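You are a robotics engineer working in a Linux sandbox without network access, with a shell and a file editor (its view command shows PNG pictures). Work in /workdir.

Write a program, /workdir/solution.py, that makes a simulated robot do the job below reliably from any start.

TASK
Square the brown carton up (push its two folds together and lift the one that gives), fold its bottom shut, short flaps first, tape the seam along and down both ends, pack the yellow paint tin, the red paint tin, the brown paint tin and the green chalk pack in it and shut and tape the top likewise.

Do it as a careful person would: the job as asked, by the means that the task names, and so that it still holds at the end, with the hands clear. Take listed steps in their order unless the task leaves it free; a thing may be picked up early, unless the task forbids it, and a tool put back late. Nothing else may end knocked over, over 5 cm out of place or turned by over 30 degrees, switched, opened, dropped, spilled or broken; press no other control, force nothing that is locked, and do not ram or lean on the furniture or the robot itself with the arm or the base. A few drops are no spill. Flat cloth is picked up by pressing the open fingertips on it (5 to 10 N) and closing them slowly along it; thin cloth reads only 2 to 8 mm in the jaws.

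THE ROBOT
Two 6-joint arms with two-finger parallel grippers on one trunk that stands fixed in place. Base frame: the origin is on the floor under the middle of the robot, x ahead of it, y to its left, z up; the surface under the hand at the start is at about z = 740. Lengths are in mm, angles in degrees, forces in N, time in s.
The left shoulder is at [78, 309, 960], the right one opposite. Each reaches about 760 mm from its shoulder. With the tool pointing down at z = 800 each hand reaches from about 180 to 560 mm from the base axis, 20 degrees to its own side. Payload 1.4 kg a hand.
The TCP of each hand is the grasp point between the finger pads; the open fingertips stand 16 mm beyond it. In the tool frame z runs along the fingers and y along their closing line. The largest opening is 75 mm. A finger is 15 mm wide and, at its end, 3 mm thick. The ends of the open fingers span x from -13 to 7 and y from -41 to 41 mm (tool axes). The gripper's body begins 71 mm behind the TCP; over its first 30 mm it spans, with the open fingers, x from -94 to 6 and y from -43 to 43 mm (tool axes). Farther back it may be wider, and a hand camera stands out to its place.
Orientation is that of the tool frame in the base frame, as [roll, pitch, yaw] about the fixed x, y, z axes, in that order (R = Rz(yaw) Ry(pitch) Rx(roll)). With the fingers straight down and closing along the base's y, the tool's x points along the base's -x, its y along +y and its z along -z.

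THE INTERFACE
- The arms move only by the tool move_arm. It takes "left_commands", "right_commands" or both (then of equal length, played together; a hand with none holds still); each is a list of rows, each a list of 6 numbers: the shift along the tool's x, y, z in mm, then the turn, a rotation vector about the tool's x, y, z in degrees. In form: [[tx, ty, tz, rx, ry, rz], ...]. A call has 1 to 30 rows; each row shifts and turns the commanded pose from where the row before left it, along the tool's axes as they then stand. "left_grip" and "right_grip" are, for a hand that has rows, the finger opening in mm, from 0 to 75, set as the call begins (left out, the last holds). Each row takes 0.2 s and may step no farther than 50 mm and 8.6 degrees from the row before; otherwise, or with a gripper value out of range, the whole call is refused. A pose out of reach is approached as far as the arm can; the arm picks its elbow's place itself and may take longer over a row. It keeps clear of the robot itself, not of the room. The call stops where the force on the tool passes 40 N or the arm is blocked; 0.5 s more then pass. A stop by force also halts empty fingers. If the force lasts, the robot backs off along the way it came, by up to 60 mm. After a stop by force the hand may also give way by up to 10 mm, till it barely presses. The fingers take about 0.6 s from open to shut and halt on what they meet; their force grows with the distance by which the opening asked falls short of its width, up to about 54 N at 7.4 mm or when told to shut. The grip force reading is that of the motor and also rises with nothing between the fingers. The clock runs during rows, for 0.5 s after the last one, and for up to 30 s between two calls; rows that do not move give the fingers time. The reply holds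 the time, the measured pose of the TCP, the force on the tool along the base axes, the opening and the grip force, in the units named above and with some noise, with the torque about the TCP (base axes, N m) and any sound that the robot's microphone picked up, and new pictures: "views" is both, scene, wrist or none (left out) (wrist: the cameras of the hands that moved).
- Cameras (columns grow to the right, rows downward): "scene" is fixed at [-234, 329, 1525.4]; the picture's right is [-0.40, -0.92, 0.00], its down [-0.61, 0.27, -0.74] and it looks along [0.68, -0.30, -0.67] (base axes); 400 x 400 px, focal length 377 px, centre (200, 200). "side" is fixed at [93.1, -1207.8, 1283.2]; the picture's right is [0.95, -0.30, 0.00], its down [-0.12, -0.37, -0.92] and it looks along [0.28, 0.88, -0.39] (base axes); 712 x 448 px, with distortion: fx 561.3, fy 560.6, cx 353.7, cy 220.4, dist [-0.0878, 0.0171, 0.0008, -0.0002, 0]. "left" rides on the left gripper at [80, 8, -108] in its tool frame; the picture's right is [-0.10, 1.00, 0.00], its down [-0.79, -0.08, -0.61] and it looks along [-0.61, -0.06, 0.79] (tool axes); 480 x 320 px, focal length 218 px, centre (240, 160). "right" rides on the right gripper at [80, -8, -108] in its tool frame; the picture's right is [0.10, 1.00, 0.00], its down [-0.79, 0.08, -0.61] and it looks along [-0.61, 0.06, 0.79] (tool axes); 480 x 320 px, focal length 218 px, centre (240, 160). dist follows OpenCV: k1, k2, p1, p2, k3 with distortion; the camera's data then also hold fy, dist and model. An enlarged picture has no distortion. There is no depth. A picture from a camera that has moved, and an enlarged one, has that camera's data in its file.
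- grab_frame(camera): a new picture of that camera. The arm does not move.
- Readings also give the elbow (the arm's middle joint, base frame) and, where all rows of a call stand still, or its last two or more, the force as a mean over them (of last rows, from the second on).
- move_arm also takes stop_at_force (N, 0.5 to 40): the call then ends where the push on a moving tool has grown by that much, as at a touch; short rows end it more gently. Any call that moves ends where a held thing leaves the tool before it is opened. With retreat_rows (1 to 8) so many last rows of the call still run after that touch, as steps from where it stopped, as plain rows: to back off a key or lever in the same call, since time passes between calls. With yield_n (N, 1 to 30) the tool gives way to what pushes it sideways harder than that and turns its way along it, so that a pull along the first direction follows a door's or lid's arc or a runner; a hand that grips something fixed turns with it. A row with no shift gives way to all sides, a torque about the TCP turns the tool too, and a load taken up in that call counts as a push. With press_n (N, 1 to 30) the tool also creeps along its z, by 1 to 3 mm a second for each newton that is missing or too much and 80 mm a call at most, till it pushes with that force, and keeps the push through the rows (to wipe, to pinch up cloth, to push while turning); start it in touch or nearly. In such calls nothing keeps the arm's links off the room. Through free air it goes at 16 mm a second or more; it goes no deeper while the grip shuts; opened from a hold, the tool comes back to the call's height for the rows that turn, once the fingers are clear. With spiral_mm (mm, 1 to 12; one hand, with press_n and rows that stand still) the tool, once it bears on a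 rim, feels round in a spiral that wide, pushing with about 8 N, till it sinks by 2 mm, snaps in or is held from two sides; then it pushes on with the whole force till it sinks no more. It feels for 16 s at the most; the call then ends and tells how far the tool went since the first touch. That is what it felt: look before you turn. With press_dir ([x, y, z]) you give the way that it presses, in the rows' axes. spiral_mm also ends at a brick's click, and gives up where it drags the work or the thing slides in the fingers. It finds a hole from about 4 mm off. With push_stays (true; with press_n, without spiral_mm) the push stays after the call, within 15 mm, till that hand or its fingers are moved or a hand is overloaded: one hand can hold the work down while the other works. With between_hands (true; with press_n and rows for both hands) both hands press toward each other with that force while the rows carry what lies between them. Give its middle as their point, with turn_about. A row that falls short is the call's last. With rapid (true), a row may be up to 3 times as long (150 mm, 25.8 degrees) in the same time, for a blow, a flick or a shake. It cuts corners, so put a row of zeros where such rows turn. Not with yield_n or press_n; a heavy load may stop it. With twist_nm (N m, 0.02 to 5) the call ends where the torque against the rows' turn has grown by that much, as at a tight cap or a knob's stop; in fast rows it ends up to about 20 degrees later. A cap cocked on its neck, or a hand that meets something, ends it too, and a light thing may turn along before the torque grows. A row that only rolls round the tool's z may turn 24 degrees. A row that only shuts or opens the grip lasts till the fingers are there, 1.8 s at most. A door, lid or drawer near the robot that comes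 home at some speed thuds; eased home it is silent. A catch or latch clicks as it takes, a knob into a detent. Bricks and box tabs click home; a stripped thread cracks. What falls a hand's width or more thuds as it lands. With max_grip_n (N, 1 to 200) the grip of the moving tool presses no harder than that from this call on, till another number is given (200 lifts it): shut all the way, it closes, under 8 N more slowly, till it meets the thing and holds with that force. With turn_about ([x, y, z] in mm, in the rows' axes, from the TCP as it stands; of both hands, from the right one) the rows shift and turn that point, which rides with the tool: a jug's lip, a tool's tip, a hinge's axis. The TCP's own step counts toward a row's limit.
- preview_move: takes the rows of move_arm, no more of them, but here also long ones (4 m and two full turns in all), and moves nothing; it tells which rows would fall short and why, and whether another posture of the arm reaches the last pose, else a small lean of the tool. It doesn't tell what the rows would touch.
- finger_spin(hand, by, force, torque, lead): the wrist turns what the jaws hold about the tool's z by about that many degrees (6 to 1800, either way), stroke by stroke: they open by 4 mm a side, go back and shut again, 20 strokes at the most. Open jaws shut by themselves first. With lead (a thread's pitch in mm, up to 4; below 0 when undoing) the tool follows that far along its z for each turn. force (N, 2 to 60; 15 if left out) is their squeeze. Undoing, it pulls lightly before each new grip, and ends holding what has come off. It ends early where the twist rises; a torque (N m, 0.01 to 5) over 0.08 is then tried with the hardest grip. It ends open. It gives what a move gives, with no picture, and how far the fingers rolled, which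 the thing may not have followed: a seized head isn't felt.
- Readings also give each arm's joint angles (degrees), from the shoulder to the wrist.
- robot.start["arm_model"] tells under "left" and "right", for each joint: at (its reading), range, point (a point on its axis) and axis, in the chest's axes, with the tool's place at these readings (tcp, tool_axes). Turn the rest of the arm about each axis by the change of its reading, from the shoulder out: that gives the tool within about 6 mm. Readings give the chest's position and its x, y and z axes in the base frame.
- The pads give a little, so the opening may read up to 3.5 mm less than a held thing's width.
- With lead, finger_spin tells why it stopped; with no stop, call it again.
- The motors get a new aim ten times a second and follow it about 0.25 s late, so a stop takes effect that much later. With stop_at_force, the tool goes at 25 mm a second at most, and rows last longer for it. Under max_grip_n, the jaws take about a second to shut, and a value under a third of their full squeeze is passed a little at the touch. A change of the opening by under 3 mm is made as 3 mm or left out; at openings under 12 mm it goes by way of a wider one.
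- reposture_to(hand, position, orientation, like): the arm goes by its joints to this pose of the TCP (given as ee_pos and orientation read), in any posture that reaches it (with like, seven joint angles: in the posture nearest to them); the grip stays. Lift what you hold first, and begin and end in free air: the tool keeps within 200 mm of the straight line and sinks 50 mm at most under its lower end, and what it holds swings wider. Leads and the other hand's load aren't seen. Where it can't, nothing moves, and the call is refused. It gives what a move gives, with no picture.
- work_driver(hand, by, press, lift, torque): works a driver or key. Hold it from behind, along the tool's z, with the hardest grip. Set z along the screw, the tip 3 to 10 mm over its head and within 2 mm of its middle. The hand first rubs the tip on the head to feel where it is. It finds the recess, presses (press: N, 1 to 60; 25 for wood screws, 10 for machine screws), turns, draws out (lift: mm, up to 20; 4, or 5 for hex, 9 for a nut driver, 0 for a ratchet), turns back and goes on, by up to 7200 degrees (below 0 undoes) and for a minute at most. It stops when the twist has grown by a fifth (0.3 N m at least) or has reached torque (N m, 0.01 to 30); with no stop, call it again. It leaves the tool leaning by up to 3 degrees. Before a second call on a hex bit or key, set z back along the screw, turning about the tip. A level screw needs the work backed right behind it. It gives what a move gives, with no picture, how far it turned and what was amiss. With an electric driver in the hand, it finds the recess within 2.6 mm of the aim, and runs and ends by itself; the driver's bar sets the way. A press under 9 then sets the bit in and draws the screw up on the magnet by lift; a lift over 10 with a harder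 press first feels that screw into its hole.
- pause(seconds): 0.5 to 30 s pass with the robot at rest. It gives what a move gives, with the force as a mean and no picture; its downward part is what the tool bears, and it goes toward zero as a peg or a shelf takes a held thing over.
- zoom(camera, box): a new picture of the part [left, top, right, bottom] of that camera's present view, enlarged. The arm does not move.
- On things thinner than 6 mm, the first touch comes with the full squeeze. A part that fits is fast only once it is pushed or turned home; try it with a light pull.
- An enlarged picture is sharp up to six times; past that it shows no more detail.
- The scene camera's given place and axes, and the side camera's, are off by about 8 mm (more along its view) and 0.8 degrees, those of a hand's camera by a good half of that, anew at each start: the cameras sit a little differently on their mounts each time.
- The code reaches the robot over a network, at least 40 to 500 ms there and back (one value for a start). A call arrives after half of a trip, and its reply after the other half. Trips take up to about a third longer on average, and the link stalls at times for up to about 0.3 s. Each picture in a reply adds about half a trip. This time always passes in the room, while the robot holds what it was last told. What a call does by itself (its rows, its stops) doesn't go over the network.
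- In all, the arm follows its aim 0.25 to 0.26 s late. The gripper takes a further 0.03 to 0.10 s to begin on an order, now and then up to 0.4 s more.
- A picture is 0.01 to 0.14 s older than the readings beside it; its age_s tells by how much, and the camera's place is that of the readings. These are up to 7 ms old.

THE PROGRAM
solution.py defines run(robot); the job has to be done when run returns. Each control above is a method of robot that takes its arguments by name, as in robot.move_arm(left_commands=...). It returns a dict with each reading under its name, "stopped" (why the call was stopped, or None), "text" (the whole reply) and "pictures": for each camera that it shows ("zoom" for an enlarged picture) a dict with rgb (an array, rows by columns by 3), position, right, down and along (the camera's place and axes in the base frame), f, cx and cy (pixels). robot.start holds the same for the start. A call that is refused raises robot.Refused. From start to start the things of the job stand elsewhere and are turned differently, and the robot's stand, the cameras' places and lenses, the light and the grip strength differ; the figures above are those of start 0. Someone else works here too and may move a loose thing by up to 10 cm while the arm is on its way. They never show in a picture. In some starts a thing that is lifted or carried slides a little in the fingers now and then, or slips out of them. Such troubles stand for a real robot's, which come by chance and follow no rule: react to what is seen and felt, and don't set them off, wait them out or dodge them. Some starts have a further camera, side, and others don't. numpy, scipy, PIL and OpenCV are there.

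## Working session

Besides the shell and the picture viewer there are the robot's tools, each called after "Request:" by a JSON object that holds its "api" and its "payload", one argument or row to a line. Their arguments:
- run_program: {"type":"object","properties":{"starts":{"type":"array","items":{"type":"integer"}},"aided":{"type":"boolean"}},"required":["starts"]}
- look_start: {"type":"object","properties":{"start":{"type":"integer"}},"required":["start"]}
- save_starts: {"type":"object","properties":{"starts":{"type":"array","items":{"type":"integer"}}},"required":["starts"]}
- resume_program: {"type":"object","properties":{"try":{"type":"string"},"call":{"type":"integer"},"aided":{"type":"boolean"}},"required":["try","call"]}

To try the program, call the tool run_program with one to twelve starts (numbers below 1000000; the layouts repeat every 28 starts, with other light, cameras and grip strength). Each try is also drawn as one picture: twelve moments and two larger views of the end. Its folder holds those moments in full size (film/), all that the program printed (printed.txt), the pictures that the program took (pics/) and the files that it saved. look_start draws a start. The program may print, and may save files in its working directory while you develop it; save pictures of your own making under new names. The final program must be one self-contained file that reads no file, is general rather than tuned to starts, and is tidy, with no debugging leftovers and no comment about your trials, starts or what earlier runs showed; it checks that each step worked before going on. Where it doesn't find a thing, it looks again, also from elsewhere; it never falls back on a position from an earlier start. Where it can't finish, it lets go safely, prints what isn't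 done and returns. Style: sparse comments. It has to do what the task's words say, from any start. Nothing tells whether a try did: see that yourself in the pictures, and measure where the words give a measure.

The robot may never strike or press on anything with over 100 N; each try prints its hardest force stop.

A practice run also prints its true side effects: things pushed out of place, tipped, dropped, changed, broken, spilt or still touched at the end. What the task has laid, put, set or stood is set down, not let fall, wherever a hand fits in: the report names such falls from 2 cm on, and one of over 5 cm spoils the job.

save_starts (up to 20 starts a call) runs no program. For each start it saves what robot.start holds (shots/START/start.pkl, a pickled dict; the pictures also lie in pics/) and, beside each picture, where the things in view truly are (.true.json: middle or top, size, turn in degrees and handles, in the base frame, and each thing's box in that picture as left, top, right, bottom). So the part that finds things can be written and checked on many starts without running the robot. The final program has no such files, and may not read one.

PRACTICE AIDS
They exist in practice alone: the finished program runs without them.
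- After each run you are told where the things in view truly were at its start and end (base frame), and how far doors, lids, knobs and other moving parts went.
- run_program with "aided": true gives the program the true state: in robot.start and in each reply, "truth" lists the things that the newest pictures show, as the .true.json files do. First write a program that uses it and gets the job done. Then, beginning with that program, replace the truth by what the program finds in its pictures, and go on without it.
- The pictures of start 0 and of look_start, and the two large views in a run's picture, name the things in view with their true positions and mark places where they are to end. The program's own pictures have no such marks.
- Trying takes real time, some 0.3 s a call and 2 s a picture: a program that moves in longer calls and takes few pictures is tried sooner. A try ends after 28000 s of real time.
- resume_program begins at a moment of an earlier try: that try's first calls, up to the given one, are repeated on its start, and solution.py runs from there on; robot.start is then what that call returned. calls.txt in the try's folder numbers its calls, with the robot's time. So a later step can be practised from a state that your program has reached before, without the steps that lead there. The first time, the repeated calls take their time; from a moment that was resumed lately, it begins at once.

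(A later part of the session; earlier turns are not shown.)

```bash
cd /workdir; cat src/10_base.py
```

```text
from contextlib import suppress
from dataclasses import dataclass, replace
from functools import lru_cache, partial
from itertools import product

import cv2
import numpy as np
from scipy.spatial.transform import Rotation

TABLE = 740.0
SIDE = {'left': 1, 'right': -1}
OTHER = {'left': 'right', 'right': 'left'}
LIMITS = np.array([[-148, 173], [-88, 118], [37, 175], [-88, 88], [2, 178], [-118, 118]], float)
STIFFNESS = np.array([80, 80, 80, 10.5, 10.5, 10])
DOWN = np.diag([-1.0, 1.0, -1.0])
TIP = np.array([0.0, 0.0, 16.0])
PAD = np.array([-3.0, 0.0, 16.0])
EDGE = np.array([0.0, 3.0, 16.0])
UP = np.array([0.0, 0.0, 1.0])
STEP_PRICE = 0.6


class Trouble(Exception):
    pass


def V(*a):
    return np.array(a, float)


def unit(v):
    return v / np.linalg.norm(v, axis=-1, keepdims=True)


def sin(a):
    return np.sin(np.radians(a))


def cos(a):
    return np.cos(np.radians(a))


def atan(y, x):
    return np.degrees(np.arctan2(y, x))


def wrap(a, period=360):
    return (a + period / 2) % period - period / 2


def Rx(a):
    return np.array([[1, 0, 0], [0, cos(a), -sin(a)], [0, sin(a), cos(a)]])


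def Ry(a):
    return np.array([[cos(a), 0, sin(a)], [0, 1, 0], [-sin(a), 0, cos(a)]])


def Rz(a):
    return np.array([[cos(a), -sin(a), 0], [sin(a), cos(a), 0], [0, 0, 1]])


def turn(vector):
    return cv2.Rodrigues(np.radians(np.array(vector, float)))[0]


def rotvec(R):
    return Rotation.from_matrix(R).as_rotvec(degrees=True)


class Pose:
    """A frame, with the force (N) and moment (N m) that a hand is to exert there."""

    def __init__(self, p, R=np.eye(3), wrench=np.zeros(6)):
        self.p, self.R, self.wrench = np.array(p, float), R, wrench

    def __matmul__(self, other):
        return Pose(self.p + self.R @ other.p, self.R @ other.R)

    def __call__(self, *point):
        return np.asarray(point[0] if len(point) == 1 else point, float) @ self.R.T + self.p

    def inverse(self):
        return Pose(-self.R.T @ self.p, self.R.T)

    def moved(self, *by):
        return Pose(self.p + (by[0] if len(by) == 1 else V(*by)), self.R, self.wrench)

    def pushing(self, force, at=TIP):
        force = np.asarray(force, float)
        return Pose(self.p, self.R, self.wrench + np.r_[force, np.cross(self.R @ at / 1000, force)])

    def twisting(self, moment):
        return Pose(self.p, self.R, self.wrench + np.r_[0, 0, 0, moment])

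    def toward(self, other, t):
        return Pose(self.p + t * (other.p - self.p), turn(t * rotvec(other.R @ self.R.T)) @ self.R,
                    self.wrench + t * (other.wrench - self.wrench))


def rows_between(a, b, step, swing):
    """A change of force counts as a way too, since the soft arm covers it as long as it touches nothing."""
    force = np.linalg.norm((b.wrench - a.wrench)[:3])
    way, angle = np.linalg.norm(b.p - a.p) + 3 * force, np.linalg.norm(rotvec(b.R @ a.R.T))
    return int(np.ceil(max(way / step, angle / swing, force / 3, 1)))


def place(point, R, at=TIP):
    return Pose(point - R @ np.asarray(at, float), R)


def level(x, y, yaw=0, z=TABLE):
    return Pose((x, y, z), Rz(yaw))


def hand(heading, tilt):
    """Fingers down, then swung forward by tilt toward the heading."""
    return Rz(heading) @ Ry(-tilt) @ DOWN


def best_of(options, margins):
    """The option whose smallest margin is the greatest, and that margin."""
    best, most = None, -np.inf
    for option in options:
        low = np.inf
        for margin in margins(option):
            low = min(low, margin)
            if low <= most:
                break
        else:
            best, most = option, low
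    return best, most


def nearest(margins, centre, steps, counts, enough=10):
    """Like best_of, on a grid round the centre, where each step from it has its price."""
    def priced(k):
        price = STEP_PRICE * np.linalg.norm(k)
        yield enough - price
        yield from (margin - price for margin in margins(np.add(centre, np.multiply(k, steps))))

    k, margin = best_of(sorted(product(*(range(-n, n + 1) for n in counts)), key=np.linalg.norm), priced)
    return np.add(centre, np.multiply(k, steps)), margin + STEP_PRICE * np.linalg.norm(k)


# ---------------------------------------------------------------- arms

def chain(side, q):
    s = SIDE[side]
    base = V(60, 300 * s, 960)
    R = Rz(-s * q[0])
    points, axes = [base, base + 20 * R[:, 0]], [-s * UP] + [R[:, 1]] * 3
    for angle, link in zip(q[1:4], ((0, 0, 264), (-60, 0, 245), (0, 0, 74))):
        R = R @ Ry(angle)
        points.append(points[-1] + R @ link)
    axes.append(-s * R[:, 0])
    R = R @ Rx(-s * (q[4] - 90)) @ Rz(-s * q[5])
    points.append(points[-1])
    axes.append(-s * R[:, 2])
    return Pose(points[-1] + R @ (44, 0, 166.3), R), np.array(points), np.array(axes)


def fk(side, q):
    return chain(side, q)[0]


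def ik(side, pose):
    s = SIDE[side]
    wrist = pose(-44, 0, -166.3) - V(60, 300 * s, 960)
    bearing = atan(wrist[1], wrist[0])
    M = Rz(-bearing) @ pose.R
    yaw = -np.degrees(np.arcsin(np.clip(M[1, 2], -1, 1)))
    pitch = wrap(atan(M[0, 2], M[2, 2]) - 120) + 120
    N = Rx(-yaw) @ Ry(-pitch) @ M
    x, y = np.hypot(*wrist[:2]) - 20 - 74 * sin(pitch), wrist[2] - 74 * cos(pitch)
    upper, fore = 264, np.hypot(60, 245)
    c = (x * x + y * y - upper ** 2 - fore ** 2) / (2 * upper * fore)
    bend = np.degrees(np.arccos(np.clip(c, -1, 1)))
    shoulder = atan(x, y) - atan(fore * sin(bend), upper + fore * cos(bend))
    elbow = bend + 13.76 - 200 * max(0, c - 1)
    return V(-s * bearing, shoulder, elbow, pitch - shoulder - elbow, 90 - s * yaw, -s * atan(N[1, 0], N[0, 0]))


def torques(side, q, wrench):
    tool, points, axes = chain(side, q)
    return (axes * (np.cross((tool.p - points) / 1000, wrench[:3]) + wrench[3:])).sum(1)


def sag(q):
    """How far the links give under the arm's own weight."""
    upper, fore, hand = sin(np.cumsum(q[1:4]) - (0, 14, 0)) * (8.0, 4.6, 1.45)
    return V(0, 0.05 * (upper + fore + hand), 0.05 * (fore + hand), 0.13 * hand, 0, 0)


def slack(q):
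    return float(np.minimum(q - LIMITS[:, 0], LIMITS[:, 1] - q).min())


FINGER = np.array([[0, 2, 11, 6], [-2, 3, -2, 8], [-7, 5, -18, 12], [-10, 8, -36, 16], [-45, 4, -46, 14],
                   [-72, 4, -54, 12], [-90, 4, -58, 8], [-4, 17, -57, 12]], float)
PALM = np.array([[x, y, -76, 20] for x in (-14, -44, -74) for y in (-23, 23)] +
                [[-44, 0, z, 32] for z in (-110, -140, -170)] +
                [[x, 0, -120, 8] for x in (0, 20, 40, 60)] + [[87, 0, -114, 20]], float)


def hand_balls(width):
    finger = FINGER + (0, width / 2, 0, 0)
    return np.vstack([finger, finger * (1, -1, 1, 1), PALM])


SHUT, OPEN, NOTHING = hand_balls(0), hand_balls(75), np.zeros((0, 4))
LATTICE = V(*product(np.linspace(-1, 1, 7), np.linspace(-1, 1, 7), (-1, 0, 1)))


class Block:
    def __init__(self, pose, *half):
        self.pose, self.half = pose, V(*half)

    def gap(self, balls):
        d = np.abs((balls[:, :3] - self.pose.p) @ self.pose.R) - self.half
        return (np.linalg.norm(np.maximum(d, 0), axis=1) + np.minimum(d.max(1), 0) - balls[:, 3]).min()

    @property
    def balls(self):
        return np.c_[self.pose(LATTICE * self.half), np.zeros(len(LATTICE))]


def height(balls):
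    return (balls[:, 2] - balls[:, 3]).min() - TABLE


def gap_between(a, b):
    return (np.linalg.norm(a[:, None, :3] - b[None, :, :3], axis=2) - a[:, None, 3] - b[None, :, 3]).min()


def find_way(start, goal, gap, room=25):
    """Joint postures from start to goal that keep clear, by two random trees grown toward each other."""
    ends = [(q, min(gap(q) - 3, room)) for q in (start, goal)]

    def free(a, b):
        n = int(np.abs(b - a).max() / 2.5) + 1
        for k in np.random.default_rng(n).permutation(n):
            q = a + (b - a) * (k + 1) / n
            if gap(q) < min([room] + [g + max(0, np.abs(q - e).max() - 8) for e, g in ends]):
                return False
        return True

    if free(start, goal):
        return [goal]
    rng = np.random.default_rng(0)
    trees = [[[start]], [[goal]]]
    for i in range(1500):
        own, other = trees[i % 2], trees[1 - i % 2]
        aim = np.clip(start + (goal - start) * rng.random() + rng.normal(0, 15 + i / 20, 6), *(LIMITS + (4, -4)).T)
        near = min(own, key=lambda way: np.linalg.norm(way[-1] - aim))
        q = near[-1] + (aim - near[-1]) * min(1, 35 / np.linalg.norm(aim - near[-1]))
        if not free(near[-1], q):
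            continue
        own.append(near + [q])
        link = min(other, key=lambda way: np.linalg.norm(way[-1] - q))
        if free(q, link[-1]):
            rest = (own[-1] + link[::-1])[::1 - 2 * (i % 2)]
            way = [start]
            while len(rest) > 1:
                rest = rest[next(k for k in range(len(rest) - 1, 0, -1) if k == 1 or free(rest[0], rest[k])):]
                way.append(rest[0])
            return way[1:]
    raise Trouble('no clear way for the arm')


class Arm:
    def __init__(self, side, reply):
        self.side = side
        self.offset, self.base = np.zeros(6), np.zeros(3)
        self.friction = V(0.5, 0.55, 0.5, 0.3, 0.3, 0.3)
        self.load, self.held = None, NOTHING
        self.read(reply)
        self.reset()
        picture = reply['pictures'][side]
        axes = Rotation.from_matrix(np.c_[picture['right'], picture['down'], picture['along']]).as_matrix()
        self.mount = self.reading.inverse() @ Pose(picture['position'], axes)

    def read(self, reply):
        h = self.side
        R = Rotation.from_euler('xyz', reply[h + '_orientation'], degrees=True).as_matrix()
        self.reading = Pose(reply[h + '_ee_pos'], R)
        self.q = ik(h, self.reading)
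        self.force = np.array(reply.get(h + '_mean force', reply[h + '_contact_force']), float)
        self.width = reply[h + '_gripper_width']

    def reset(self):
        self.command, self.aim = self.reading, self.pose
        self.q_aim, self.heading, self.bias = self.q, np.zeros(6), np.zeros(6)

    def true(self, q):
        return fk(self.side, q + self.offset + sag(q)).moved(self.base)

    @property
    def pose(self):
        return self.true(self.q)

    def joints(self, pose):
        q = ik(self.side, pose.moved(-self.base)) - self.offset
        return q - sag(q)

    def balls(self, q, shape=None):
        """The hand and the arm as rows of centre and radius."""
        shape = np.vstack([hand_balls(self.width), self.held]) if shape is None else shape
        tool, p, axes = chain(self.side, q + self.offset)
        out = SIDE[self.side] * axes[4]
        arm = [p[4] + 40 * out, p[4] + 68 * out, (p[3] + p[4]) / 2 + 55 * out, p[3]]
        arm += [p[2] + k * (p[3] - p[2]) for k in (0, 0.25, 0.5, 0.75)]
        return np.c_[np.vstack([tool(shape[:, :3]), arm]) + self.base, np.r_[shape[:, 3], 32, 32, 25, 42, 60, 55, 50, 45]]

    def steer(self, pose):
        """The command that makes the soft joints rest at this pose under its wrench, their load and friction."""
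        if self.load:
            pose = pose.pushing(self.load[0] * UP, self.load[1])
        q = self.joints(pose)
        self.worst = min(getattr(self, 'worst', (99,)), (slack(q), *q.round()))  #DEV
        if slack(q) < -15:
            raise Trouble('out of reach')
        q = np.clip(q, *LIMITS.T)
        self.heading = np.clip(self.heading + (q - self.q_aim) / 0.3, -1, 1)
        self.bias = self.bias * np.exp(-np.abs(q - self.q_aim).max() / 30)
        self.q_aim = q
        q = q + self.bias + self.heading * self.friction + np.degrees(torques(self.side, q, pose.wrench) / STIFFNESS)
        return fk(self.side, np.clip(q, *LIMITS.T))

    def trim(self):
        error = self.q_aim - self.q
        wrong = np.abs(error) > 0.06
        self.heading = np.where(wrong & (self.heading * np.sign(error) < 0.6), 0.6 * np.sign(error), self.heading)
        self.bias = np.clip(self.bias + wrong * error, -2.5, 2.5)

    def row(self, command):
        step = self.command.inverse() @ command
        self.command = command
        return np.r_[step.p, rotvec(step.R)]


class Body:
    def __init__(self, robot):
        self.robot, self.reply = robot, robot.start
        self.arms = {h: Arm(h, robot.start) for h in SIDE}
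        self.left, self.right = self.arms['left'], self.arms['right']
        self.blocks = {}

    def take(self, reply):
        self.reply = reply
        for arm in self.arms.values():
            arm.read(reply)
        return reply

    def move(self, left=None, right=None, step=30.0, swing=6.0, rest=0, **options):
        """Leads the hands through their poses in step."""
        ways = {h: list(w) if isinstance(w, (list, tuple)) else [w]
                for h, w in (('left', left), ('right', right)) if w is not None}
        for h in SIDE:
            if h + '_grip' in options:
                ways.setdefault(h, [self.arms[h].aim])
        commands = {h: [] for h in ways}
        for i in range(max(map(len, ways.values()))):
            legs = {h: (self.arms[h].aim, w[min(i, len(w) - 1)]) for h, w in ways.items()}
            n = max(rows_between(a, b, step, swing) for a, b in legs.values())
            for h, (a, b) in legs.items():
                commands[h] += [self.arms[h].steer(a.toward(b, k / n)) for k in range(1, n + 1)]
                self.arms[h].aim = b
        self.send(commands, rest, **options)

    def gap(self, side, width=0, ignore=()):
        """How far a posture keeps from the table, the things and the robot itself."""
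        arm, other = self.arms[side], self.arms[OTHER[side]]
        shape, others = np.vstack([hand_balls(max(arm.width, width)), arm.held]), other.balls(other.q)
        blocks = [block for name, block in self.blocks.items() if name not in ignore]

        def gap(q):
            own = arm.balls(q, shape)
            upper_arm = np.linspace((60, 300 * SIDE[side], 930, 42), (*own[-4, :3], 42), 7)
            return min([height(own), gap_between(own, others) - 22, gap_between(own[:len(shape)], upper_arm)] +
                       [block.gap(own) for block in blocks])
        return gap

    def room(self, *ignore, **hands):
        """The least of the joints' slack (degrees) and half the gaps (mm) that these poses and hand shapes leave."""
        found, shapes = [], []
        for side, (pose, shape) in hands.items():
            q = self.arms[side].joints(pose)
            if slack(q) < -6:
                return slack(q)
            shapes.append(self.arms[side].balls(q, shape))
            found += [slack(q)] + [block.gap(shapes[-1]) / 2 for name, block in self.blocks.items()
                                   if name != 'carton' and name not in ignore]
        return min(found + [(gap_between(*shapes) - 5) / 1.5] if len(shapes) == 2 else found)

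    def travel(self, side, pose, grip=None, ignore=(), **options):
        arm = self.arms[side]
        if slack(arm.joints(pose)) < -10:
            raise Trouble('out of reach')
        goal = np.clip(arm.joints(pose), *LIMITS.T)
        if grip is not None:
            options[side + '_grip'] = grip
        for _ in range(2):
            way = [arm.q_aim] + find_way(arm.q_aim, goal, self.gap(side, grip or 0, ignore))
            poses = []
            for a, b in zip(way, way[1:]):
                n = int(max(np.abs(b - a).max() / 7, np.linalg.norm(arm.true(b).p - arm.true(a).p) / 40)) + 1
                poses += [arm.true(a + (b - a) * k / n) for k in range(1, n + 1)]
            self.move(**{side: poses}, step=48, swing=8.3, **options)
            if np.abs(arm.q - goal).max() < 4:
                return
            print('TRAVEL AGAIN', side, arm.q - goal)  #DEV
            arm.reset()
        raise Trouble('the arm does not get where it is sent')

    def settle(self, *hands, within=0.7):
        """Takes out what the joints fall short of their aim in free air."""
        for _ in range(5):
            arms = [a for a in map(self.arms.get, hands) if np.linalg.norm(a.pose.p - a.aim.p) > within]
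            if not arms:
                break
            for arm in arms:
                arm.trim()
            self.move(**{arm.side: arm.aim for arm in arms})

    def grip(self, side, width):
        self.move(**{side: [self.arms[side].aim] * 4, side + '_grip': width})
        return self.arms[side].width

    def send(self, commands, rest=0, **options):
        rows = {h: [] for h in commands}
        for poses in zip(*commands.values()):
            starts = [self.arms[h].command for h in commands]
            n = max(rows_between(a, b, 49, 8.4) for a, b in zip(starts, poses))
            for h, a, b in zip(commands, starts, poses):
                rows[h] += [self.arms[h].row(a.toward(b, k / n)).tolist() for k in range(1, n + 1)]
        for h in rows:
            rows[h] += [[0.0] * 6] * rest
        count = len(next(iter(rows.values())))
        for i in range(0, count, 30):
            reply = self.take(self.robot.move_arm(**{h + '_commands': r[i:i + 30] for h, r in rows.items()}, **options))
            short = [text for key, text in reply.items() if 'out of reach' in key]
            if short: print('SHORT', self.robot.n, short)  #DEV
            if reply['stopped'] or any('other arm' in text for text in short):
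                print('STOP', reply['stopped'])  #DEV
                for h in rows:
                    self.arms[h].reset()
                raise Trouble(f'the arm was stopped ({reply["stopped"] or "by the other arm"})')
```

```bash
cd /workdir; cat src/20_sight.py
```

```text
# ---------------------------------------------------------------- sight

SHEET = Pose((0, -96.5, 0), Rx(63))
FLAT = 2.2


def ramp(x, low, high):
    return np.clip((x - low) / (high - low), 0, 1)


def sample(image, pixels):
    flat = (pixels.reshape(-1, pixels.shape[-2], 2) - 0.5).astype(np.float32)
    values = cv2.remap(image, flat, None, cv2.INTER_LINEAR)
    return values.reshape(pixels.shape[:-1] + image.shape[2:])


class View:
    """A hand camera's picture, with a map for each colour, judged against the pale table."""

    def __init__(self, picture, arm):
        self.arm, self.q = arm, arm.q
        self.f, self.centre = picture['f'], V(picture['cx'], picture['cy'])
        self.rgb = cv2.GaussianBlur(picture['rgb'].astype(np.float32), (0, 0), 0.7)
        tone = np.log(self.rgb + 4)
        tone -= np.median(tone[tone[..., 2] >= np.percentile(tone[..., 2], 88)], axis=0)
        a, b, light = tone[..., 0] - tone[..., 1], tone[..., 1] - tone[..., 2], tone.mean(2)
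        hue, depth = atan(b, a), np.hypot(a, b)

        def colour(low, high, pale, deep):
            off = np.abs(wrap(hue - (low + high) / 2)) - (high - low) / 2
            return ramp(off, 10, 0) * ramp(depth, pale, deep)

        self.maps = {
            'card': colour(44, 70, 0.08, 0.28),
            'tape': colour(48, 68, 0.42, 0.55),
            'yellow': colour(72, 90, 0.3, 0.7) * ramp(light, -1.3, -1.0),
            'red': colour(-8, 15, 0.15, 0.4),
            'brown': colour(24, 40, 0.08, 0.25) * ramp(light, -0.2, -0.45),
            'green': colour(112, 150, 0.12, 0.35),
            'pale': ramp(depth, 0.2, 0.12) * ramp(light, -0.6, -0.4),
            'ink': ramp(light, -0.2, -0.45)}
        robot = np.uint8((light < -0.9) & (b < 0.08) & (a < 0.08))
        self.light, self.shown = light, np.float32(1 - cv2.dilate(cv2.erode(robot, np.ones((5, 5))), np.ones((11, 11))))

    def camera(self):
        return self.arm.true(self.q) @ self.arm.mount

    def project(self, points):
        p = self.camera().inverse()(points)
        return self.centre + self.f * p[..., :2] / np.maximum(p[..., 2:], 1)

    def outline(self, parts):
        """Points along the silhouette of convex parts: the two corners that each lies between, its share and normal."""
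        pixels = self.project(np.vstack(parts))
        starts = np.cumsum([0] + [len(part) for part in parts])
        hulls = [i + cv2.convexHull(np.float32(pixels[i:j]), returnPoints=False)[:, 0] for i, j in zip(starts, starts[1:])]
        rows = []
        for hull in hulls:
            for i, j in zip(hull, np.roll(hull, -1)):
                n = int(min(np.linalg.norm(pixels[j] - pixels[i]), 600) / 5 + 0.7)
                rows += [(i, j, (k + 0.5) / n) for k in range(n)]
        i, j, t = np.reshape(rows, (-1, 3)).T
        i, j, t = np.int32(i), np.int32(j), t[:, None]
        corners = np.vstack(parts)
        points = self.project(corners[i] * (1 - t) + corners[j] * t)
        normals = unit(pixels[j] - pixels[i]) @ [[0, -1], [1, 0]]
        keep = ((points > 2) & (points < 2 * self.centre - 2)).all(1)
        for hull in hulls:
            edges = pixels[np.roll(hull, -1)] - pixels[hull]
            for out in (1, 3):
                spokes = (points + out * normals)[:, None] - pixels[hull]
                keep &= (spokes[..., 0] * edges[:, 1] - spokes[..., 1] * edges[:, 0]).max(1) > 0
        return i[keep], j[keep], t[keep], points[keep], normals[keep]

    def edges(self, parts, colour, reach):
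        """The outline's points that have an edge of this colour within reach, with where it lies, and their share."""
        i, j, t, points, normals = self.outline(parts)
        if not len(i):
            return i, j, t, points, normals, 0
        steps = np.arange(-reach - 4, reach + 4.1, 0.5)
        lines = points[:, None] + steps[:, None] * normals[:, None]
        like, shown = sample(self.maps[colour], lines), sample(self.shown, lines)
        window = lambda values, start: np.stack([values[:, start + k:len(steps) - 16 + start + k] for k in range(6)])
        clear = np.minimum(window(shown, 1).min(0), window(shown, 10).min(0)) > 0.9
        score = (window(like, 1).mean(0) - window(like, 10).mean(0)) * clear
        best = (score * (1 - 0.4 * (steps[8:-8] / reach) ** 2)).argmax(1)
        good = score[np.arange(len(i)), best] > 0.35
        near = points + steps[8 + best, None] * normals
        fine = np.arange(-3, 3.1, 0.25)
        rgb = sample(self.rgb, near[:, None] + fine[:, None] * normals[:, None])
        slope = np.einsum('nkc,nc->nk', rgb[:, 4:] - rgb[:, :-4], rgb[:, -1] - rgb[:, 0])
        weight = np.maximum(slope - 0.6 * slope.max(1, keepdims=True), 1e-6)
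        found = near + (weight @ fine[2:-2] / weight.sum(1))[:, None] * normals
        return i[good], j[good], t[good], found[good], normals[good], clear[:, len(steps) // 2 - 8].sum()


def fit(views, shape, colour, x, spread, reaches=(25, 16, 10, 6, 4, 2.5)):
    """Fits the silhouette of shape(x) to the views. Returns x and the share of the outline that is seen there."""
    x, spread = np.array(x, float), np.array(spread, float)
    prior = x.copy()
    for reach in reaches:
        parts = shape(x)
        matches = [view.edges(parts, colour, reach) for view in views]

        def misses(x):
            corners = np.vstack(shape(x))
            return np.concatenate([((view.project(corners[i] * (1 - t) + corners[j] * t) - found) * normals).sum(1)
                                   for view, (i, j, t, found, normals, _) in zip(views, matches)])

        miss = misses(x)
        slopes = np.stack([(misses(x + step) - miss) * 100 for step in np.diag(spread / 100)], 1)
        change = np.zeros(len(x))
        for _ in range(8):
            weighted = slopes.T / (1 + ((miss + slopes @ change) / (0.3 * reach)) ** 2) / max(4, reach)
            firmness = weighted @ slopes + np.eye(len(x))
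            change = -np.linalg.solve(firmness, weighted @ miss + (x - prior) / spread)
        x = x + change * spread
    miss = misses(x)
    fit.miss = miss  #DEV
    return x, (np.abs(miss) < 2).sum() / max(sum(m[-1] for m in matches), 15)


def colour_at(views, colour, points):
    """The mean of a colour over the views that show these points, and how many do."""
    total, count = 0, 0
    for view in views:
        pixels = view.project(points)
        shown = sample(view.shown, pixels)
        total, count = total + shown * sample(view.maps[colour], pixels), count + shown
    return total / np.maximum(count, 0.5), count


def hunt(views, colour, inside, outside, spots, yaws=(0,)):
    """The spot and yaw at which a pattern's inside points best show a colour and its outside points don't."""
    best = (-np.inf, None)
    for yaw in yaws:
        like = colour_at(views, colour, np.float32(spots[:, None] + np.vstack([inside, outside]) @ Rz(yaw).T))[0]
        scores = like[:, :len(inside)].mean(1) - like[:, len(inside):].mean(1)
        if scores.max() > best[0]:
            best = scores.max(), np.r_[spots[scores.argmax(), :2], yaw]
    return best


def grid(xs, ys, step):
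    return slab(np.arange(xs[0], xs[1] + 1, step), np.arange(ys[0], ys[1] + 1, step), [TABLE])


def around(spot, radius, step):
    return grid(spot[0] + V(-radius, radius), spot[1] + V(-radius, radius), step)


def slab(xs, ys, zs):
    return V(*[(x, y, z) for x in xs for y in ys for z in zs])


def drum(radius, zs, step=15):
    return V(*[(radius * cos(a), radius * sin(a), z) for a in range(0, 360, step) for z in zs])


@dataclass(frozen=True)
class Carton:
    """Where the carton rests and how it is folded.

    Its frame lies in the middle of the walls, x along the long ones and z toward the upper end. Roll is the turn
    from standing so, shear the angle between the walls. The flaps go round from the long one at -y; 0 is straight.
    """
    x: float
    y: float
    yaw: float
    roll: float = -90
    shear: float = FLAT
    upper: tuple = (0, 0, 0, 0)
    lower: tuple = (0, 0, 0, 0)

    def at(self, spot, **changes):
        return replace(self, x=spot[0], y=spot[1], yaw=spot[2], **changes)

    @property
    def spot(self):
        return V(self.x, self.y, self.yaw)

    @property
    def frame(self):
        R = Rz(self.yaw) @ Rx(-self.roll)
        return Pose((self.x, self.y, TABLE - (boards(self.shear, self.upper, self.lower) @ R[2]).min()), R)

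    @property
    def rim(self):
        return self.frame @ Pose((0, 0, 50.5))

    @property
    def parts(self):
        return list(self.frame(boards(self.shear, self.upper, self.lower)))

    @property
    def block(self):
        corners = boards(self.shear, self.upper, self.lower).reshape(-1, 3)
        low, high = corners.min(0), corners.max(0)
        return Block(self.frame @ Pose((low + high) / 2), *(high - low) / 2)


@lru_cache(200)
def boards(shear, upper, lower):
    lean = V(70 * cos(shear), 70 * sin(shear), 0)
    corners = V([-100, 0, 0], [100, 0, 0], [100, 0, 0], [-100, 0, 0]) + np.outer((-1, -1, 1, 1), lean)
    found = []
    for k, start in enumerate(corners):
        along = corners[(k + 1) % 4] - start
        width, wall = np.linalg.norm(along), Pose(start, Rz(atan(along[1], along[0])))
        found.append(wall(slab((-1.5, width + 1.5), (-3.5, 0), (-50.5, 50.5))))
        for end, angle in ((1, upper[k]), (-1, lower[k])):
            flap = wall @ Pose((0, 0, end * (50.5 - 3.5 * (k % 2))), Rx(-end * angle))
            found.append(flap(slab((3, width - 3), (-3.5, 0), (0, end * 71))))
    return np.array(found)


def find_carton(views, guess):
    """The carton near where it is thought to be, and the share of its outline that the views bear out."""
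    def carton(x):
        return guess.at(x, shear=x[3], upper=tuple(x[4:8]), lower=tuple(x[8:]))

    flat = guess.shear < 5
    spread = [30, 30, 10, 0.01 if flat else 12 if guess.shear < 60 else 3] + [0.01 if flat or abs(a - 90) < 0.1 else 8 for a in guess.upper]
    spread += [0.01 if flat or abs(a - 90) < 0.1 else 3 for a in guess.lower]

    def from_spot(spot):
        """Folds that are far from the guess have to fit clearly better, since the leaflet's drawings look like card."""
        folds = np.r_[guess.shear, guess.upper, guess.lower]
        whole = fit(views, lambda x: guess.at(x).parts, 'card', spot, spread[:3], (25, 16, 10))[0]
        near = fit(views, lambda x: carton(x).parts, 'card', np.r_[whole, folds], spread, (8, 6, 4, 2.5))
        far = near if near[1] > 0.9 else fit(views, lambda x: carton(x).parts, 'card', np.r_[spot, folds], spread)
        return far if far[1] > near[1] + 0.04 else near

    x, seen = from_spot(guess.spot)
    if seen < 0.7:
        home = guess.at((0, 0, 0))
        walls = np.vstack(home.parts[::3]) - TABLE * UP
        inside = (walls - walls.mean(0)) * 0.9 + walls.mean(0)
        half = np.abs(np.vstack(home.parts)[:, :2]).max(0) + 15
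        outside = np.vstack([slab((-half[0], half[0]), half[1] * V(-0.7, 0, 0.7), [0]),
                             slab(half[0] * V(-0.7, 0, 0.7), (-half[1], half[1]), [0])])
        spot = hunt(views, 'card', inside, outside, around(guess.spot, 150, 10), guess.yaw + np.arange(-45, 46, 7.5))[1]
        x, seen = max((x, seen), from_spot(spot), key=lambda found: found[1])
    return carton(x), seen


def tape_shown(views, rim):
    """How much of the seam and of each end below it differs from the card on both sides; None where no view tells."""
    parts = [(UP, slab(range(-90, 91, 10), [0], [3.5]))]
    parts += [(V(end, 0, 0), slab([103.5 * end], [0], range(-8, -37, -4))) for end in (1, -1)]
    for normal, line in parts:
        points, shares = rim(line + V(-42, -7, 7, 42)[:, None, None] * (0, 1, 0)), []
        for view in views:
            pixels = view.project(points)
            shown = sample(view.shown, pixels).min(0) > 0.9
            if shown.mean() > 0.5 and unit(rim.inverse()(view.camera().p) - line.mean(0)) @ normal > 0.25:
                tone = np.log(sample(view.rgb, pixels) + 4)
                contrast = np.linalg.norm(tone[1:3] - (tone[0] + tone[3]) / 2, axis=2).min(0)
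                tape_shown.contrast.append(np.percentile(contrast[shown], (10, 50)).round(2).tolist())  #DEV
                shares.append(np.mean(contrast[shown] > 0.075))
        yield max(shares, default=None)
tape_shown.contrast = []  #DEV


def camera_place(views):
    """Where a hand's camera sits in the tool frame, from where it sees the tips of the open fingers."""
    view = views[0]
    light = cv2.resize(np.percentile([v.light for v in views], 75, axis=0), None, fx=4, fy=4)
    across, sums = 0, 0
    for tip in V([4.8, -39.5, 13.3], [4.8, 39.5, 13.3]):
        x, y = np.int32(4 * view.project(view.arm.true(view.q)(tip)))
        rows, columns = np.nonzero(light[y - 130:y + 130, x - 160:x + 160] < -0.6)
        if len(rows) < 50 or rows.min() == 0:
            return None
        top = rows < rows.min() + 14
        pixel = V(columns[top].mean() + x - 159.5, rows[top].mean() + y - 129.5) / 4
        ray = unit(view.arm.mount.R @ V(*(pixel - view.centre), view.f))
        square = np.eye(3) - np.outer(ray, ray)
        across, sums = across + square, sums + square @ tip
    return np.linalg.solve(across, sums)


def fit_arms(views, spot):
    """Fits both arms' joint offsets, bases and camera mounts to pictures of the flat carton."""
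    arms = list(dict.fromkeys(view.arm for view in views))
    mounts, spread = [], [30, 30, 6, 1]
    for arm in arms:
        seat = camera_place([view for view in views if view.arm is arm])
        mounts.append(Pose(arm.mount.p if seat is None else seat, arm.mount.R))
        spread += [1.2] * 3 + [3] * 3 + [10, 4, 8] + [5 if seat is None else 0.7] * 3 + [0.5] * 3

    def shape(x):
        for arm, mount, own in zip(arms, mounts, x[4:].reshape(len(arms), -1)):
            arm.offset, arm.base, arm.mount = own[:6], own[6:9], mount @ Pose(own[9:12], turn(own[12:]))
        return [part + x[3] * unit((part - V(*x[:2], 0)) * (1, 1, 0)) for part in Carton(*x[:3]).parts]

    x, seen = fit(views, shape, 'card', np.r_[spot, np.zeros(len(spread) - 3)], spread, (50, 40, 30, 20, 12, 7, 4, 2.5))
    shape(x)
    return x[:3], seen


def find_flat(views):
    """The flat carton's x, y and yaw, roughly."""
    inside = slab((-150, -75, 0, 75, 150), (-100, -35, 35, 100), [8])
    outside = np.vstack([slab((-195, 195), (-100, -35, 35, 100), [8]), slab((-150, -75, 0, 75, 150), (-145, 145), [8])])
    _, x = hunt(views, 'card', inside, outside, grid((220, 720), (-480, 200), 20), range(-140, 40, 10))
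    score, x = hunt(views, 'card', inside, outside, around(x, 30, 10), x[2] + np.arange(-9, 10, 3))
    return x if score > 0.4 else None


def turned_round(views, flat):
    """Whether the slots in the flat carton's upper layer show that it lies the other way round."""
    def slot(u):
        lines = level(*flat)(slab(u + np.arange(-6, 7), np.r_[-115:-55:10, 65:125:10], [10])).reshape(13, -1, 3)
        light = np.sum([sample(view.light * view.shown, view.project(lines)).mean(1) for view in views], axis=0)
        return light.min() - np.median(light)

    return slot(30) < slot(-30)


def find_thing(views, name, spots, old=None):
    """A thing's x, y, yaw and the height at which it seems to stand, or None."""
    colour, turns = name, [range(-180, 180, 10)]
    if name == 'gun':
        colour, shapes = 'red', [[drum(37, (54, 55)), slab((-190, -64), (-34.5, -14), (15, 43))]]
        inside = np.vstack([drum(22, [55], 90), slab((-180, -145, -110, -74), [-23], [35])])
        outside = np.vstack([drum(55, [55], 90), slab((-165, -105), (-60, 14), [35]), slab((-203, -52), [-23], [35])])
    elif name == 'green':
        turns, shapes = np.arange(-90, 90, 15).reshape(4, 3), [[slab((-37.5, 37.5), (-22.5, 22.5), (0, 26))]]
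        inside, outside = slab((-30, 0, 30), (-15, 15), [22]), np.vstack([slab((-25, 25), (-38, 38), [22]), drum(55, [22], 180)])
    else:  # a tin's label goes only part of the way round, so its lid may be all that has its colour
        turns, shapes = [[0]], [[drum(24, (3.5, 38))], [drum(24.5, (30, 38))]]
        inside, outside = np.vstack([drum(17, [37], 45), [0, 0, 37]]), drum(34, [37], 45)
    spread = 8, 8, 10 if name in ('gun', 'green') else 0.001, 3
    if old is not None:
        turns = [old[2] + V(0, -10, 10) * (spread[2] > 1)]
    found = [hunt(views, colour, inside, outside, spots, yaws) for yaws in turns]
    starts = [x for score, x in found if score > 0.35]
    find_thing.score, find_thing.seen = max(score for score, x in found), 0  #DEV
    if not starts:
        return None
    reaches = (6, 4, 3, 3) if old is None else (14, 9, 6, 4, 3, 3)
    x, seen = max((fit(views, lambda x: [level(*x)(part) for part in parts], colour, [*start[:3], TABLE], spread, reaches)
                   for start in starts + [old] * (old is not None) for parts in shapes), key=lambda found: found[1])
    find_thing.seen = seen  #DEV
    return x if seen > 0.35 else None


def find_leaflet(views):
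    """The leaning leaflet's x, y and yaw, by its two rows of drawings."""
    inside = SHEET(slab(np.add.outer((-146, -49, 49, 146), (-22, 22)).ravel(), (65, 200), [0]))
    outside = SHEET(np.vstack([slab((-146, -49, 49, 146), (15, 122), [0]), slab((-205, 205), (65, 200), [0])]))
    _, x = hunt(views, 'ink', inside, outside, grid((550, 950), (-500, 200), 16), range(-130, -49, 8))
    score, x = hunt(views, 'ink', inside, outside, around(x, 20, 5), x[2] + np.arange(-8, 9, 2))
    find_leaflet.score = score  #DEV
    return x if score > 0.4 else None


def find_table(views, spot):
    """The outline of the table top on which this spot lies."""
    points = grid((100, 800), (-800, 800), 5).reshape(141, -1, 3)
    (pale, count), card = colour_at(views, 'pale', points), colour_at(views, 'card', points)[0]
    flat = np.hypot(*(points - spot)[..., :2].T).T < 100
    top = cv2.morphologyEx(np.uint8((pale > 0.6) | flat), cv2.MORPH_OPEN, np.ones((5, 5)))
    labels = cv2.connectedComponents(cv2.dilate(top, np.ones((3, 3))) | np.uint8((card > 0.6) & (points[..., 1] < spot[1] + 250)))[1]
    mine = (labels == np.median(labels[flat])) & (pale > 0.6) & (top > 0)
    return cv2.convexHull(np.float32(points[mine][:, :2]))
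```

```bash
cd /workdir; cat src/30_poses.py; cat dev/harness.py
```

```text
# ---------------------------------------------------------------- grips

GOODS = {'yellow': 'yellow paint tin', 'red': 'red paint tin', 'brown': 'brown paint tin', 'green': 'green chalk pack'}
SLOTS = {'yellow': (38, -1), 'red': (-38, 1), 'brown': (38, 1), 'green': (-38, -1)}
SIZES = {'yellow': (50, 50, 38), 'red': (50, 50, 38), 'brown': (50, 50, 38), 'green': (75, 45, 26), 'gun': (320, 20, 58)}
STRAIGHT, CLOSED = (0, 0, 0, 0), (90, 90, 90, 90)

# The tape gun lies on its side, the roll over its frame's origin. It tapes with the handle held the other way round.
ROLLER, GUN_MIDDLE, GUN_WEIGHT = V(105, -63, 29), V(-10, -10, 29), 4.7
GUN = V(*[(28 * cos(a), 28 * sin(a), 29, 32) for a in range(0, 360, 60)],
        *[(x, -24, 29, 20) for x in (-70, -100, -130, -160, -178)], (*ROLLER, 26), (70, -46, 29, 26))
TAPING = Pose((-82, -24, 29), Ry(-15) @ Rz(180) @ DOWN)
BEND = 19 * np.pi / 2
TAPE_END = 97 + BEND + 45


def block_of(name, spot):
    if name == 'leaflet':
        return Block(level(*spot) @ SHEET @ Pose((0, 148, -60)), 212, 150, 62)
    if name == 'gun':
        return Block(level(*spot) @ Pose((-32, -20, 28)), 160, 64, 28)
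    return Block(level(*spot) @ Pose(UP * SIZES[name] / 2), *V(*SIZES[name]) / 2)


def balls_of(name, grip):
    """A held thing's balls in the tool frame."""
    balls = GUN if name == 'gun' else V(*[(x, 0, SIZES[name][2] / 2, 24) for x in V(-1, 1) * (SIZES[name][0] / 2 - 20)])
    return np.c_[grip.inverse()(balls[:, :3]), balls[:, 3]]


def carrying(name, heading, tilt):
    """A grip, in the thing's frame, to set it elsewhere."""
    if name == 'gun':
        return Pose((-85, -24, 29), hand(heading, tilt))
    point = Rz(heading) @ V(5 * sin(tilt), 0, 20 if name == 'green' else 28)
    return place(point, hand(heading, tilt), V(-3, 0, 10 if name == 'green' else 7))


def packing(name, heading):
    """A shallow grip that keeps the camera over the flaps when the thing stands in the carton."""
    return place(V(0, 0, SIZES[name][2] - 2), hand(heading, -8), V(-12 if name == 'green' else -3, 0, 8))


def in_slot(carton, name, inset, z):
    u, s = SLOTS[name]
    R = Rz(carton.yaw) @ Ry(-np.interp(z, (140, 225), (0, 18))) @ hand(-90 * s, -8)
    return place(level(*carton.spot)(u, s * (41 - inset), z), R, V(-3, 0, 8))


def pressing(flat, side, u, v, tilt, z=7, force=0):
    """Shut fingertips on the flat carton, pointing away from their shoulder."""
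    point = level(*flat.spot)(u, v, z)
    return place(point, hand(atan(point[1] - 300 * SIDE[side], point[0] - 60), tilt), V(4, 0, 16)).pushing(-force * UP)


def at_fold(flat, side, u, z, inward=0, down=0, lean=30):
    """Shut fingertips at one fold of the flat carton; u counts from the middle of the wall that stays down."""
    s, frame = SIDE[side], level(*flat.spot)
    pose = frame @ place(V(u - 70, 0, z), Ry(-s * lean) @ hand(90, 0), TIP if s > 0 else EDGE)
    return pose.pushing(frame.R @ V(s * inward, 0, -down))


def raising(flat, hinge, angle, share=1, out=0):
    """The right hand on the rising fold, with the push that keeps it from slipping off."""
    angles = (0, 12, 25, 40, 60, 95, 105, 120, 160)
    inward = share * np.interp(angle, angles, (24, 24, 14, 9, 6, 4.5, 3.2, 2, 1))
    down = share * np.interp(angle, angles, (0, 1.8, 2.6, 2.7, 2.8, 3.5, 6, 6, 5))
    return at_fold(flat, 'right', hinge[0] + 140 * cos(angle) - inward / 3 + out, hinge[1] + 140 * sin(angle), inward, down)


def backing(flat, angle, share=1):
    """The left hand at the fold that stays down."""
    return at_fold(flat, 'left', -106, 2, share * np.interp(angle, (12, 40, 95, 105), (24, 9, 4, 0)),
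                   np.interp(angle, (12, 60), (8, 3)), np.interp(angle, (40, 100), (30, 48)))


def long_hinge(carton, s):
    return carton.rim @ Pose(s * V(70 * cos(carton.shear), 1.7 + 70 * sin(carton.shear), 0))


def pinch(carton, s, along, lean, bend=0, flip=1):
    """A grip on the long flap at side s, bent inward by bend, with the fingers leaning along it."""
    y, z = V(0, flip, 0), -V(sin(lean), 0, cos(lean))
    return long_hinge(carton, s) @ Pose((0, 0, 0), Rx(s * bend)) @ Pose((along, 0, 54), np.c_[np.cross(y, z), y, z])


def steadying(carton, side):
    """A hold on the long flap about which the other hand's push on a short flap turns the walls toward square."""
    return pinch(carton, -SIDE[side], -60 * SIDE[side], -48 * SIDE[side], flip=SIDE[side])


def standing_up(lying, spot, share):
    """The left hand that tips the lying carton onto its far end by the upper flap."""
    carton = lying.at(lying.spot + share * (spot - lying.spot), roll=90 * share - 90)
    grip = pinch(carton, 1, -50, -45, np.interp(share, (0, 1 / 3, 1), (-25, -8, -7)))
    return grip.moved(0, 0, np.interp(share, (0, 0.22, 1), (0, 20, 30)))


def on_short_flap(rim, side, angle, out=0, force=0):
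    s = -SIDE[side]
    normal = rim.R @ V(s * cos(angle), 0, sin(angle))
    R = rim.R @ hand(90 + 90 * s, np.interp(angle, (90, 130, 165), (35, 22, 5)))
    hinge = V(s * 100, -s * np.interp(angle, (40, 90), (20, 0)), -3.5)
    point = rim(hinge + V(-s * sin(angle), 0, cos(angle)) * np.interp(angle, (0, 90, 140), (58, 54, 50)))
    return place(point + normal * (3.5 + 10 * abs(normal @ R[:, 0]) + out), R, PAD).pushing(-force * normal)


def on_both_short_flaps(carton, s, z, force=0):
    n, tilt = (-35, 12) if s > 0 else (-8, 8)
    return (carton.rim @ place(V(0, n, z), hand(90, np.interp(z, (25, 90), (tilt, 25))), PAD)).pushing(-force * UP)


def bending(carton, s, angle):
    """The left hand on a long flap, with the crease's moment and a push that keeps the carton down."""
    pose, hinge = pinch(carton, s, -86, -83, angle), long_hinge(carton, s)
    pose = pose.pushing(-3 * min(1, angle / 10 + 0.3) * UP, pose.inverse()(hinge(-86, 0, 0)))
    return pose.twisting(0.28 * s * min(1, angle / 25) * hinge.R[:, 0])


def on_both_long_flaps(carton, z, force=0):
    return (carton.rim @ place(V(-72, 0, z), hand(0, 42), V(5, 0, 16))).pushing(-force * UP)


def beside_seam(carton, z, force=0, brace=0):
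    pose = place(carton.rim(0, 52, z), Rz(carton.yaw + 28) @ hand(-90, 50) @ Rz(-90), PAD)
    return pose.pushing(-force * UP - brace * carton.rim.R[:, 0])


def astride(frame, side, splay, pitch, at, half=103.5, out=0, force=0):
    """Shut fingers against the wall that faces their arm, tipped onto the corner that doesn't slip."""
    s = SIDE[side]
    along, inward = V(0, sin(pitch), cos(pitch)), V(s, 0, 0)
    y, z = s * (sin(splay) * along - cos(splay) * inward), cos(splay) * along + sin(splay) * inward
    pose = frame @ place(V(-s * (half + 2 + out), *at), np.c_[np.cross(y, z), y, z] @ Ry(-6), PAD)
    return pose.pushing(force * s * frame.R[:, 0], PAD)


def track(distance):
    """The roller's middle at a distance along the tape from the middle of the seam, and the surface's normal and run."""
    end, past = -np.sign(distance), abs(distance) - 97
    angle = end * 90 * np.clip(past / BEND, 0, 1)
    normal = V(sin(angle), 0, cos(angle))
    return V(end * min(abs(distance), 97), 0, -3.5 - max(0, past - BEND)) + 19 * normal, normal, V(-cos(angle), 0, sin(angle))


def distance_on_track(point):
    u, z = abs(point[0]) - 97, point[2] + 3.5
    return -np.sign(point[0]) * (97 + (u if u < min(0, z) else BEND - z if z < 0 else BEND * atan(u, z) / 90))


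def rolling(rim, point, lean):
    return rim @ place(point, Ry(-lean) @ V([0, 1, 0], [0, 0, -1], [-1, 0, 0]), ROLLER) @ TAPING


def gun_lean(distance):
    return np.interp(distance, (-35, 82, 95), (0, 52, 58))


import pickle, sys, types, time, traceback, os
np.set_printoptions(precision=1, suppress=True, linewidth=220)
def _register():
    m = sys.modules.get(__name__) or sys.modules.setdefault(__name__, types.ModuleType(__name__))
    for k in ('Pose', 'Block', 'Arm', 'Carton', 'View'): setattr(m, k, globals()[k])
class _Un(pickle.Unpickler):
    def find_class(s, mod, name): return globals()[name] if name in ('Pose', 'Block', 'Arm', 'Carton', 'View') else super().find_class(mod, name)
class Counter:
    def __init__(s, robot, n=0): s._r = robot; s.n = n; s.start = robot.start; s.Refused = robot.Refused; s.truth = {}; s.fresh = set()
    def __getattr__(s, k):
        f = getattr(s._r, k)
        def g(**kw):
            r = f(**kw); s.n += 1; s.last = r
            for t in r.get('truth', []): n = t['name'].replace('brown carton ', ''); s.truth[n] = t; s.fresh.add(n)
            return r
        return g
def fmt(x):
    if isinstance(x, Carton): return f'[{x.x:.0f} {x.y:.0f} {x.yaw:.1f} r{x.roll:.0f} s{x.shear:.0f} U' + ','.join('%.0f' % a for a in x.upper) + ' L' + ','.join('%.0f' % a for a in x.lower) + ']'
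    if isinstance(x, (float, np.floating)): return '%.2f' % x
    if isinstance(x, dict): return ' '.join(f'{k}{fmt(v)}' for k, v in x.items())
    if isinstance(x, (list, tuple)): return '(' + ' '.join(map(fmt, x)) + ')'
    return str(x)
class Dev(Job):
    gauge = Pose((0, 0, 0))
    def say(s, *a):
        with open('log.txt', 'a') as f: print(s.robot.n, *map(fmt, a), file=f)
    def snap(s, side):
        pic = s.robot.grab_frame(camera=side)['pictures'][side]; v = View(pic, s.arms[side]); v.n = s.robot.n; v.raw = pic['rgb']; return v
    def true_carton(s):
        T, F = s.robot.truth, s.robot.fresh; g = lambda n: s.gauge(T[n]['centre']); o = []
        if {'back wall', 'brown carton'} <= F: o.append((g('back wall') + g('brown carton')) / 2)
        elif {'left wall', 'right wall'} <= F: o.append((g('left wall') + g('right wall')) / 2)
        if 'brown carton' in F: o += ['y%.1f' % (wrap(T['brown carton']['yaw'] + atan(s.gauge.R[1, 0], s.gauge.R[0, 0]) + 70, 180) - 70), 't%s' % T['brown carton'].get('tilt')]
        for n in ('right wall', 'left wall'):
            if n in F: o.append('s%.0f' % T[n]['now']); break
        return o + [''.join(w[0] for w in n.replace('back', 'k').split()[:2]) + '=%.0f' % T[n]['now'] for n in sorted(F) if 'flap' in n and 2.5 < abs(T[n]['now']) and abs(T[n]['now'] - 90) > 1.5]
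    def probe(s, *a):
        if PROBE: s.robot.fresh = set(); s.robot.grab_frame(camera='scene'); s.say('   probe', *a, '|', *s.true_carton())
    def report(s, what, *a, views=None, **k):
        T = s.robot.truth; extra = []
        if what == 'calibrate' and 'back wall' in T:
            w = T['back wall']; yaw = atan(w['axis'][1], w['axis'][0]) + 90; yaw = a[0][2] + wrap(yaw - a[0][2], 180)
            true = level(*w['centre'][:2], atan(w['axis'][1], w['axis'][0]) + 90) @ Pose((-70, 0, 0))
            s.gauge = level(*a[0]) @ level(*true.p[:2], yaw).inverse(); extra = ['true', true.p[:2], yaw]
        if what == 'calibrate': extra += [arm.offset for arm in s.arms.values()]
        if what == 'survey':
            for n, x in a[0].items():
                t = T.get(GOODS.get(n, {'gun': 'red tape gun', 'leaflet': 'carton leaflet'}.get(n)))
                if t: extra += [n, (x[:2] - s.gauge(V(*t['centre']) + (n == 'gun') * Rz(t['yaw']) @ V(36, 8.5, 0))[:2])]
            extra += ['table', s.table[:, 0].min(0), s.table[:, 0].max(0)]
        if what == 'close':
            t = T.get(GOODS.get(a[0], 'red tape gun')); extra = [find_thing.score, find_thing.seen]
            if t: extra += ['true', s.gauge(V(*t['centre']) + (a[0] == 'gun') * Rz(t['yaw']) @ V(36, 8.5, 0)), t['yaw'], t.get('tilt')]
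        if what == 'TROUBLE': extra = [l.strip().split(', ')[-1][3:] for l in traceback.format_exc().split('\n') if 'File' in l][1:]
        if what == 'tape': extra = [tape_shown.contrast]; tape_shown.contrast = []
        if what == 'look': extra = ['| true'] + s.true_carton()
        if views is not None:
            _register(); s.robot.fresh = set()
            pickle.dump((what, a, k, [(v.arm.side, v.q, cv2.imencode('.png', v.raw)[1], v.f, v.centre) for v in views], s.arms, s.gauge, T), open('v_%04d_%s.pkl' % (s.robot.n, what), 'wb'))
        s.say(what, *a, *extra)
    def send(s, commands, rest=0, **o):
        try: super().send(commands, rest, **o)
        finally:
            for h in commands:
                w = s.arms[h].__dict__.pop('worst', (99,))
                if w[0] < -0.5: s.say('  LIMIT', h, V(*w))
                a = s.arms[h]
                with open('trace.txt', 'a') as f: print(s.robot.n, h[0], 'tip', a.pose(TIP), 'err', a.pose(TIP) - a.aim(TIP), 'rot', rotvec(a.pose.R @ a.aim.R.T), 'F', a.aim.wrench[:3], a.force, 'w', a.width, file=f)
            g = gap_between(*[a.balls(a.q) for a in s.arms.values()])
            if g < 8: s.say('  NEAR', round(g))
            heard = s.reply.get('heard')
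            if heard and 'rip' != str(heard): s.say('  heard', heard)
def run(robot):
    _register(); first = 0
    if RESUME:
        first = RESUME[1]; n, state = _Un(open(f'/workdir/runs/{RESUME[0]}/state_{first}.pkl', 'rb')).load()
        job = Dev.__new__(Dev); job.__dict__.update(state); job.robot = Counter(robot, n)
    else: job = Dev(Counter(robot))
    import builtins; globals()['print'] = lambda *a, **k: builtins.print(*a, **k) if k else job.say(*a)
    t0 = time.time()
    for i, (name, step) in enumerate(job.steps()):
        if i < first: continue
        pickle.dump((job.robot.n, {k: v for k, v in job.__dict__.items() if k not in ('robot', 'reply')}), open(f'state_{i}.pkl', 'wb'))
        job.say('==', i, name, 't%.0f real %.0f cpu %.0f' % (getattr(job, 'reply', robot.start)['time_s'], time.time() - t0, time.process_time()))
        if i >= LAST: break
        try: job.do(step)
        except Exception as e:
            job.say('FAILED', [l.strip()[18:] for l in traceback.format_exc().split('\n') if 'File' in l][1:], repr(e)); builtins.print('FAILED', i, name, job.robot.n, repr(e)); return
    builtins.print('done', job.robot.n)
```

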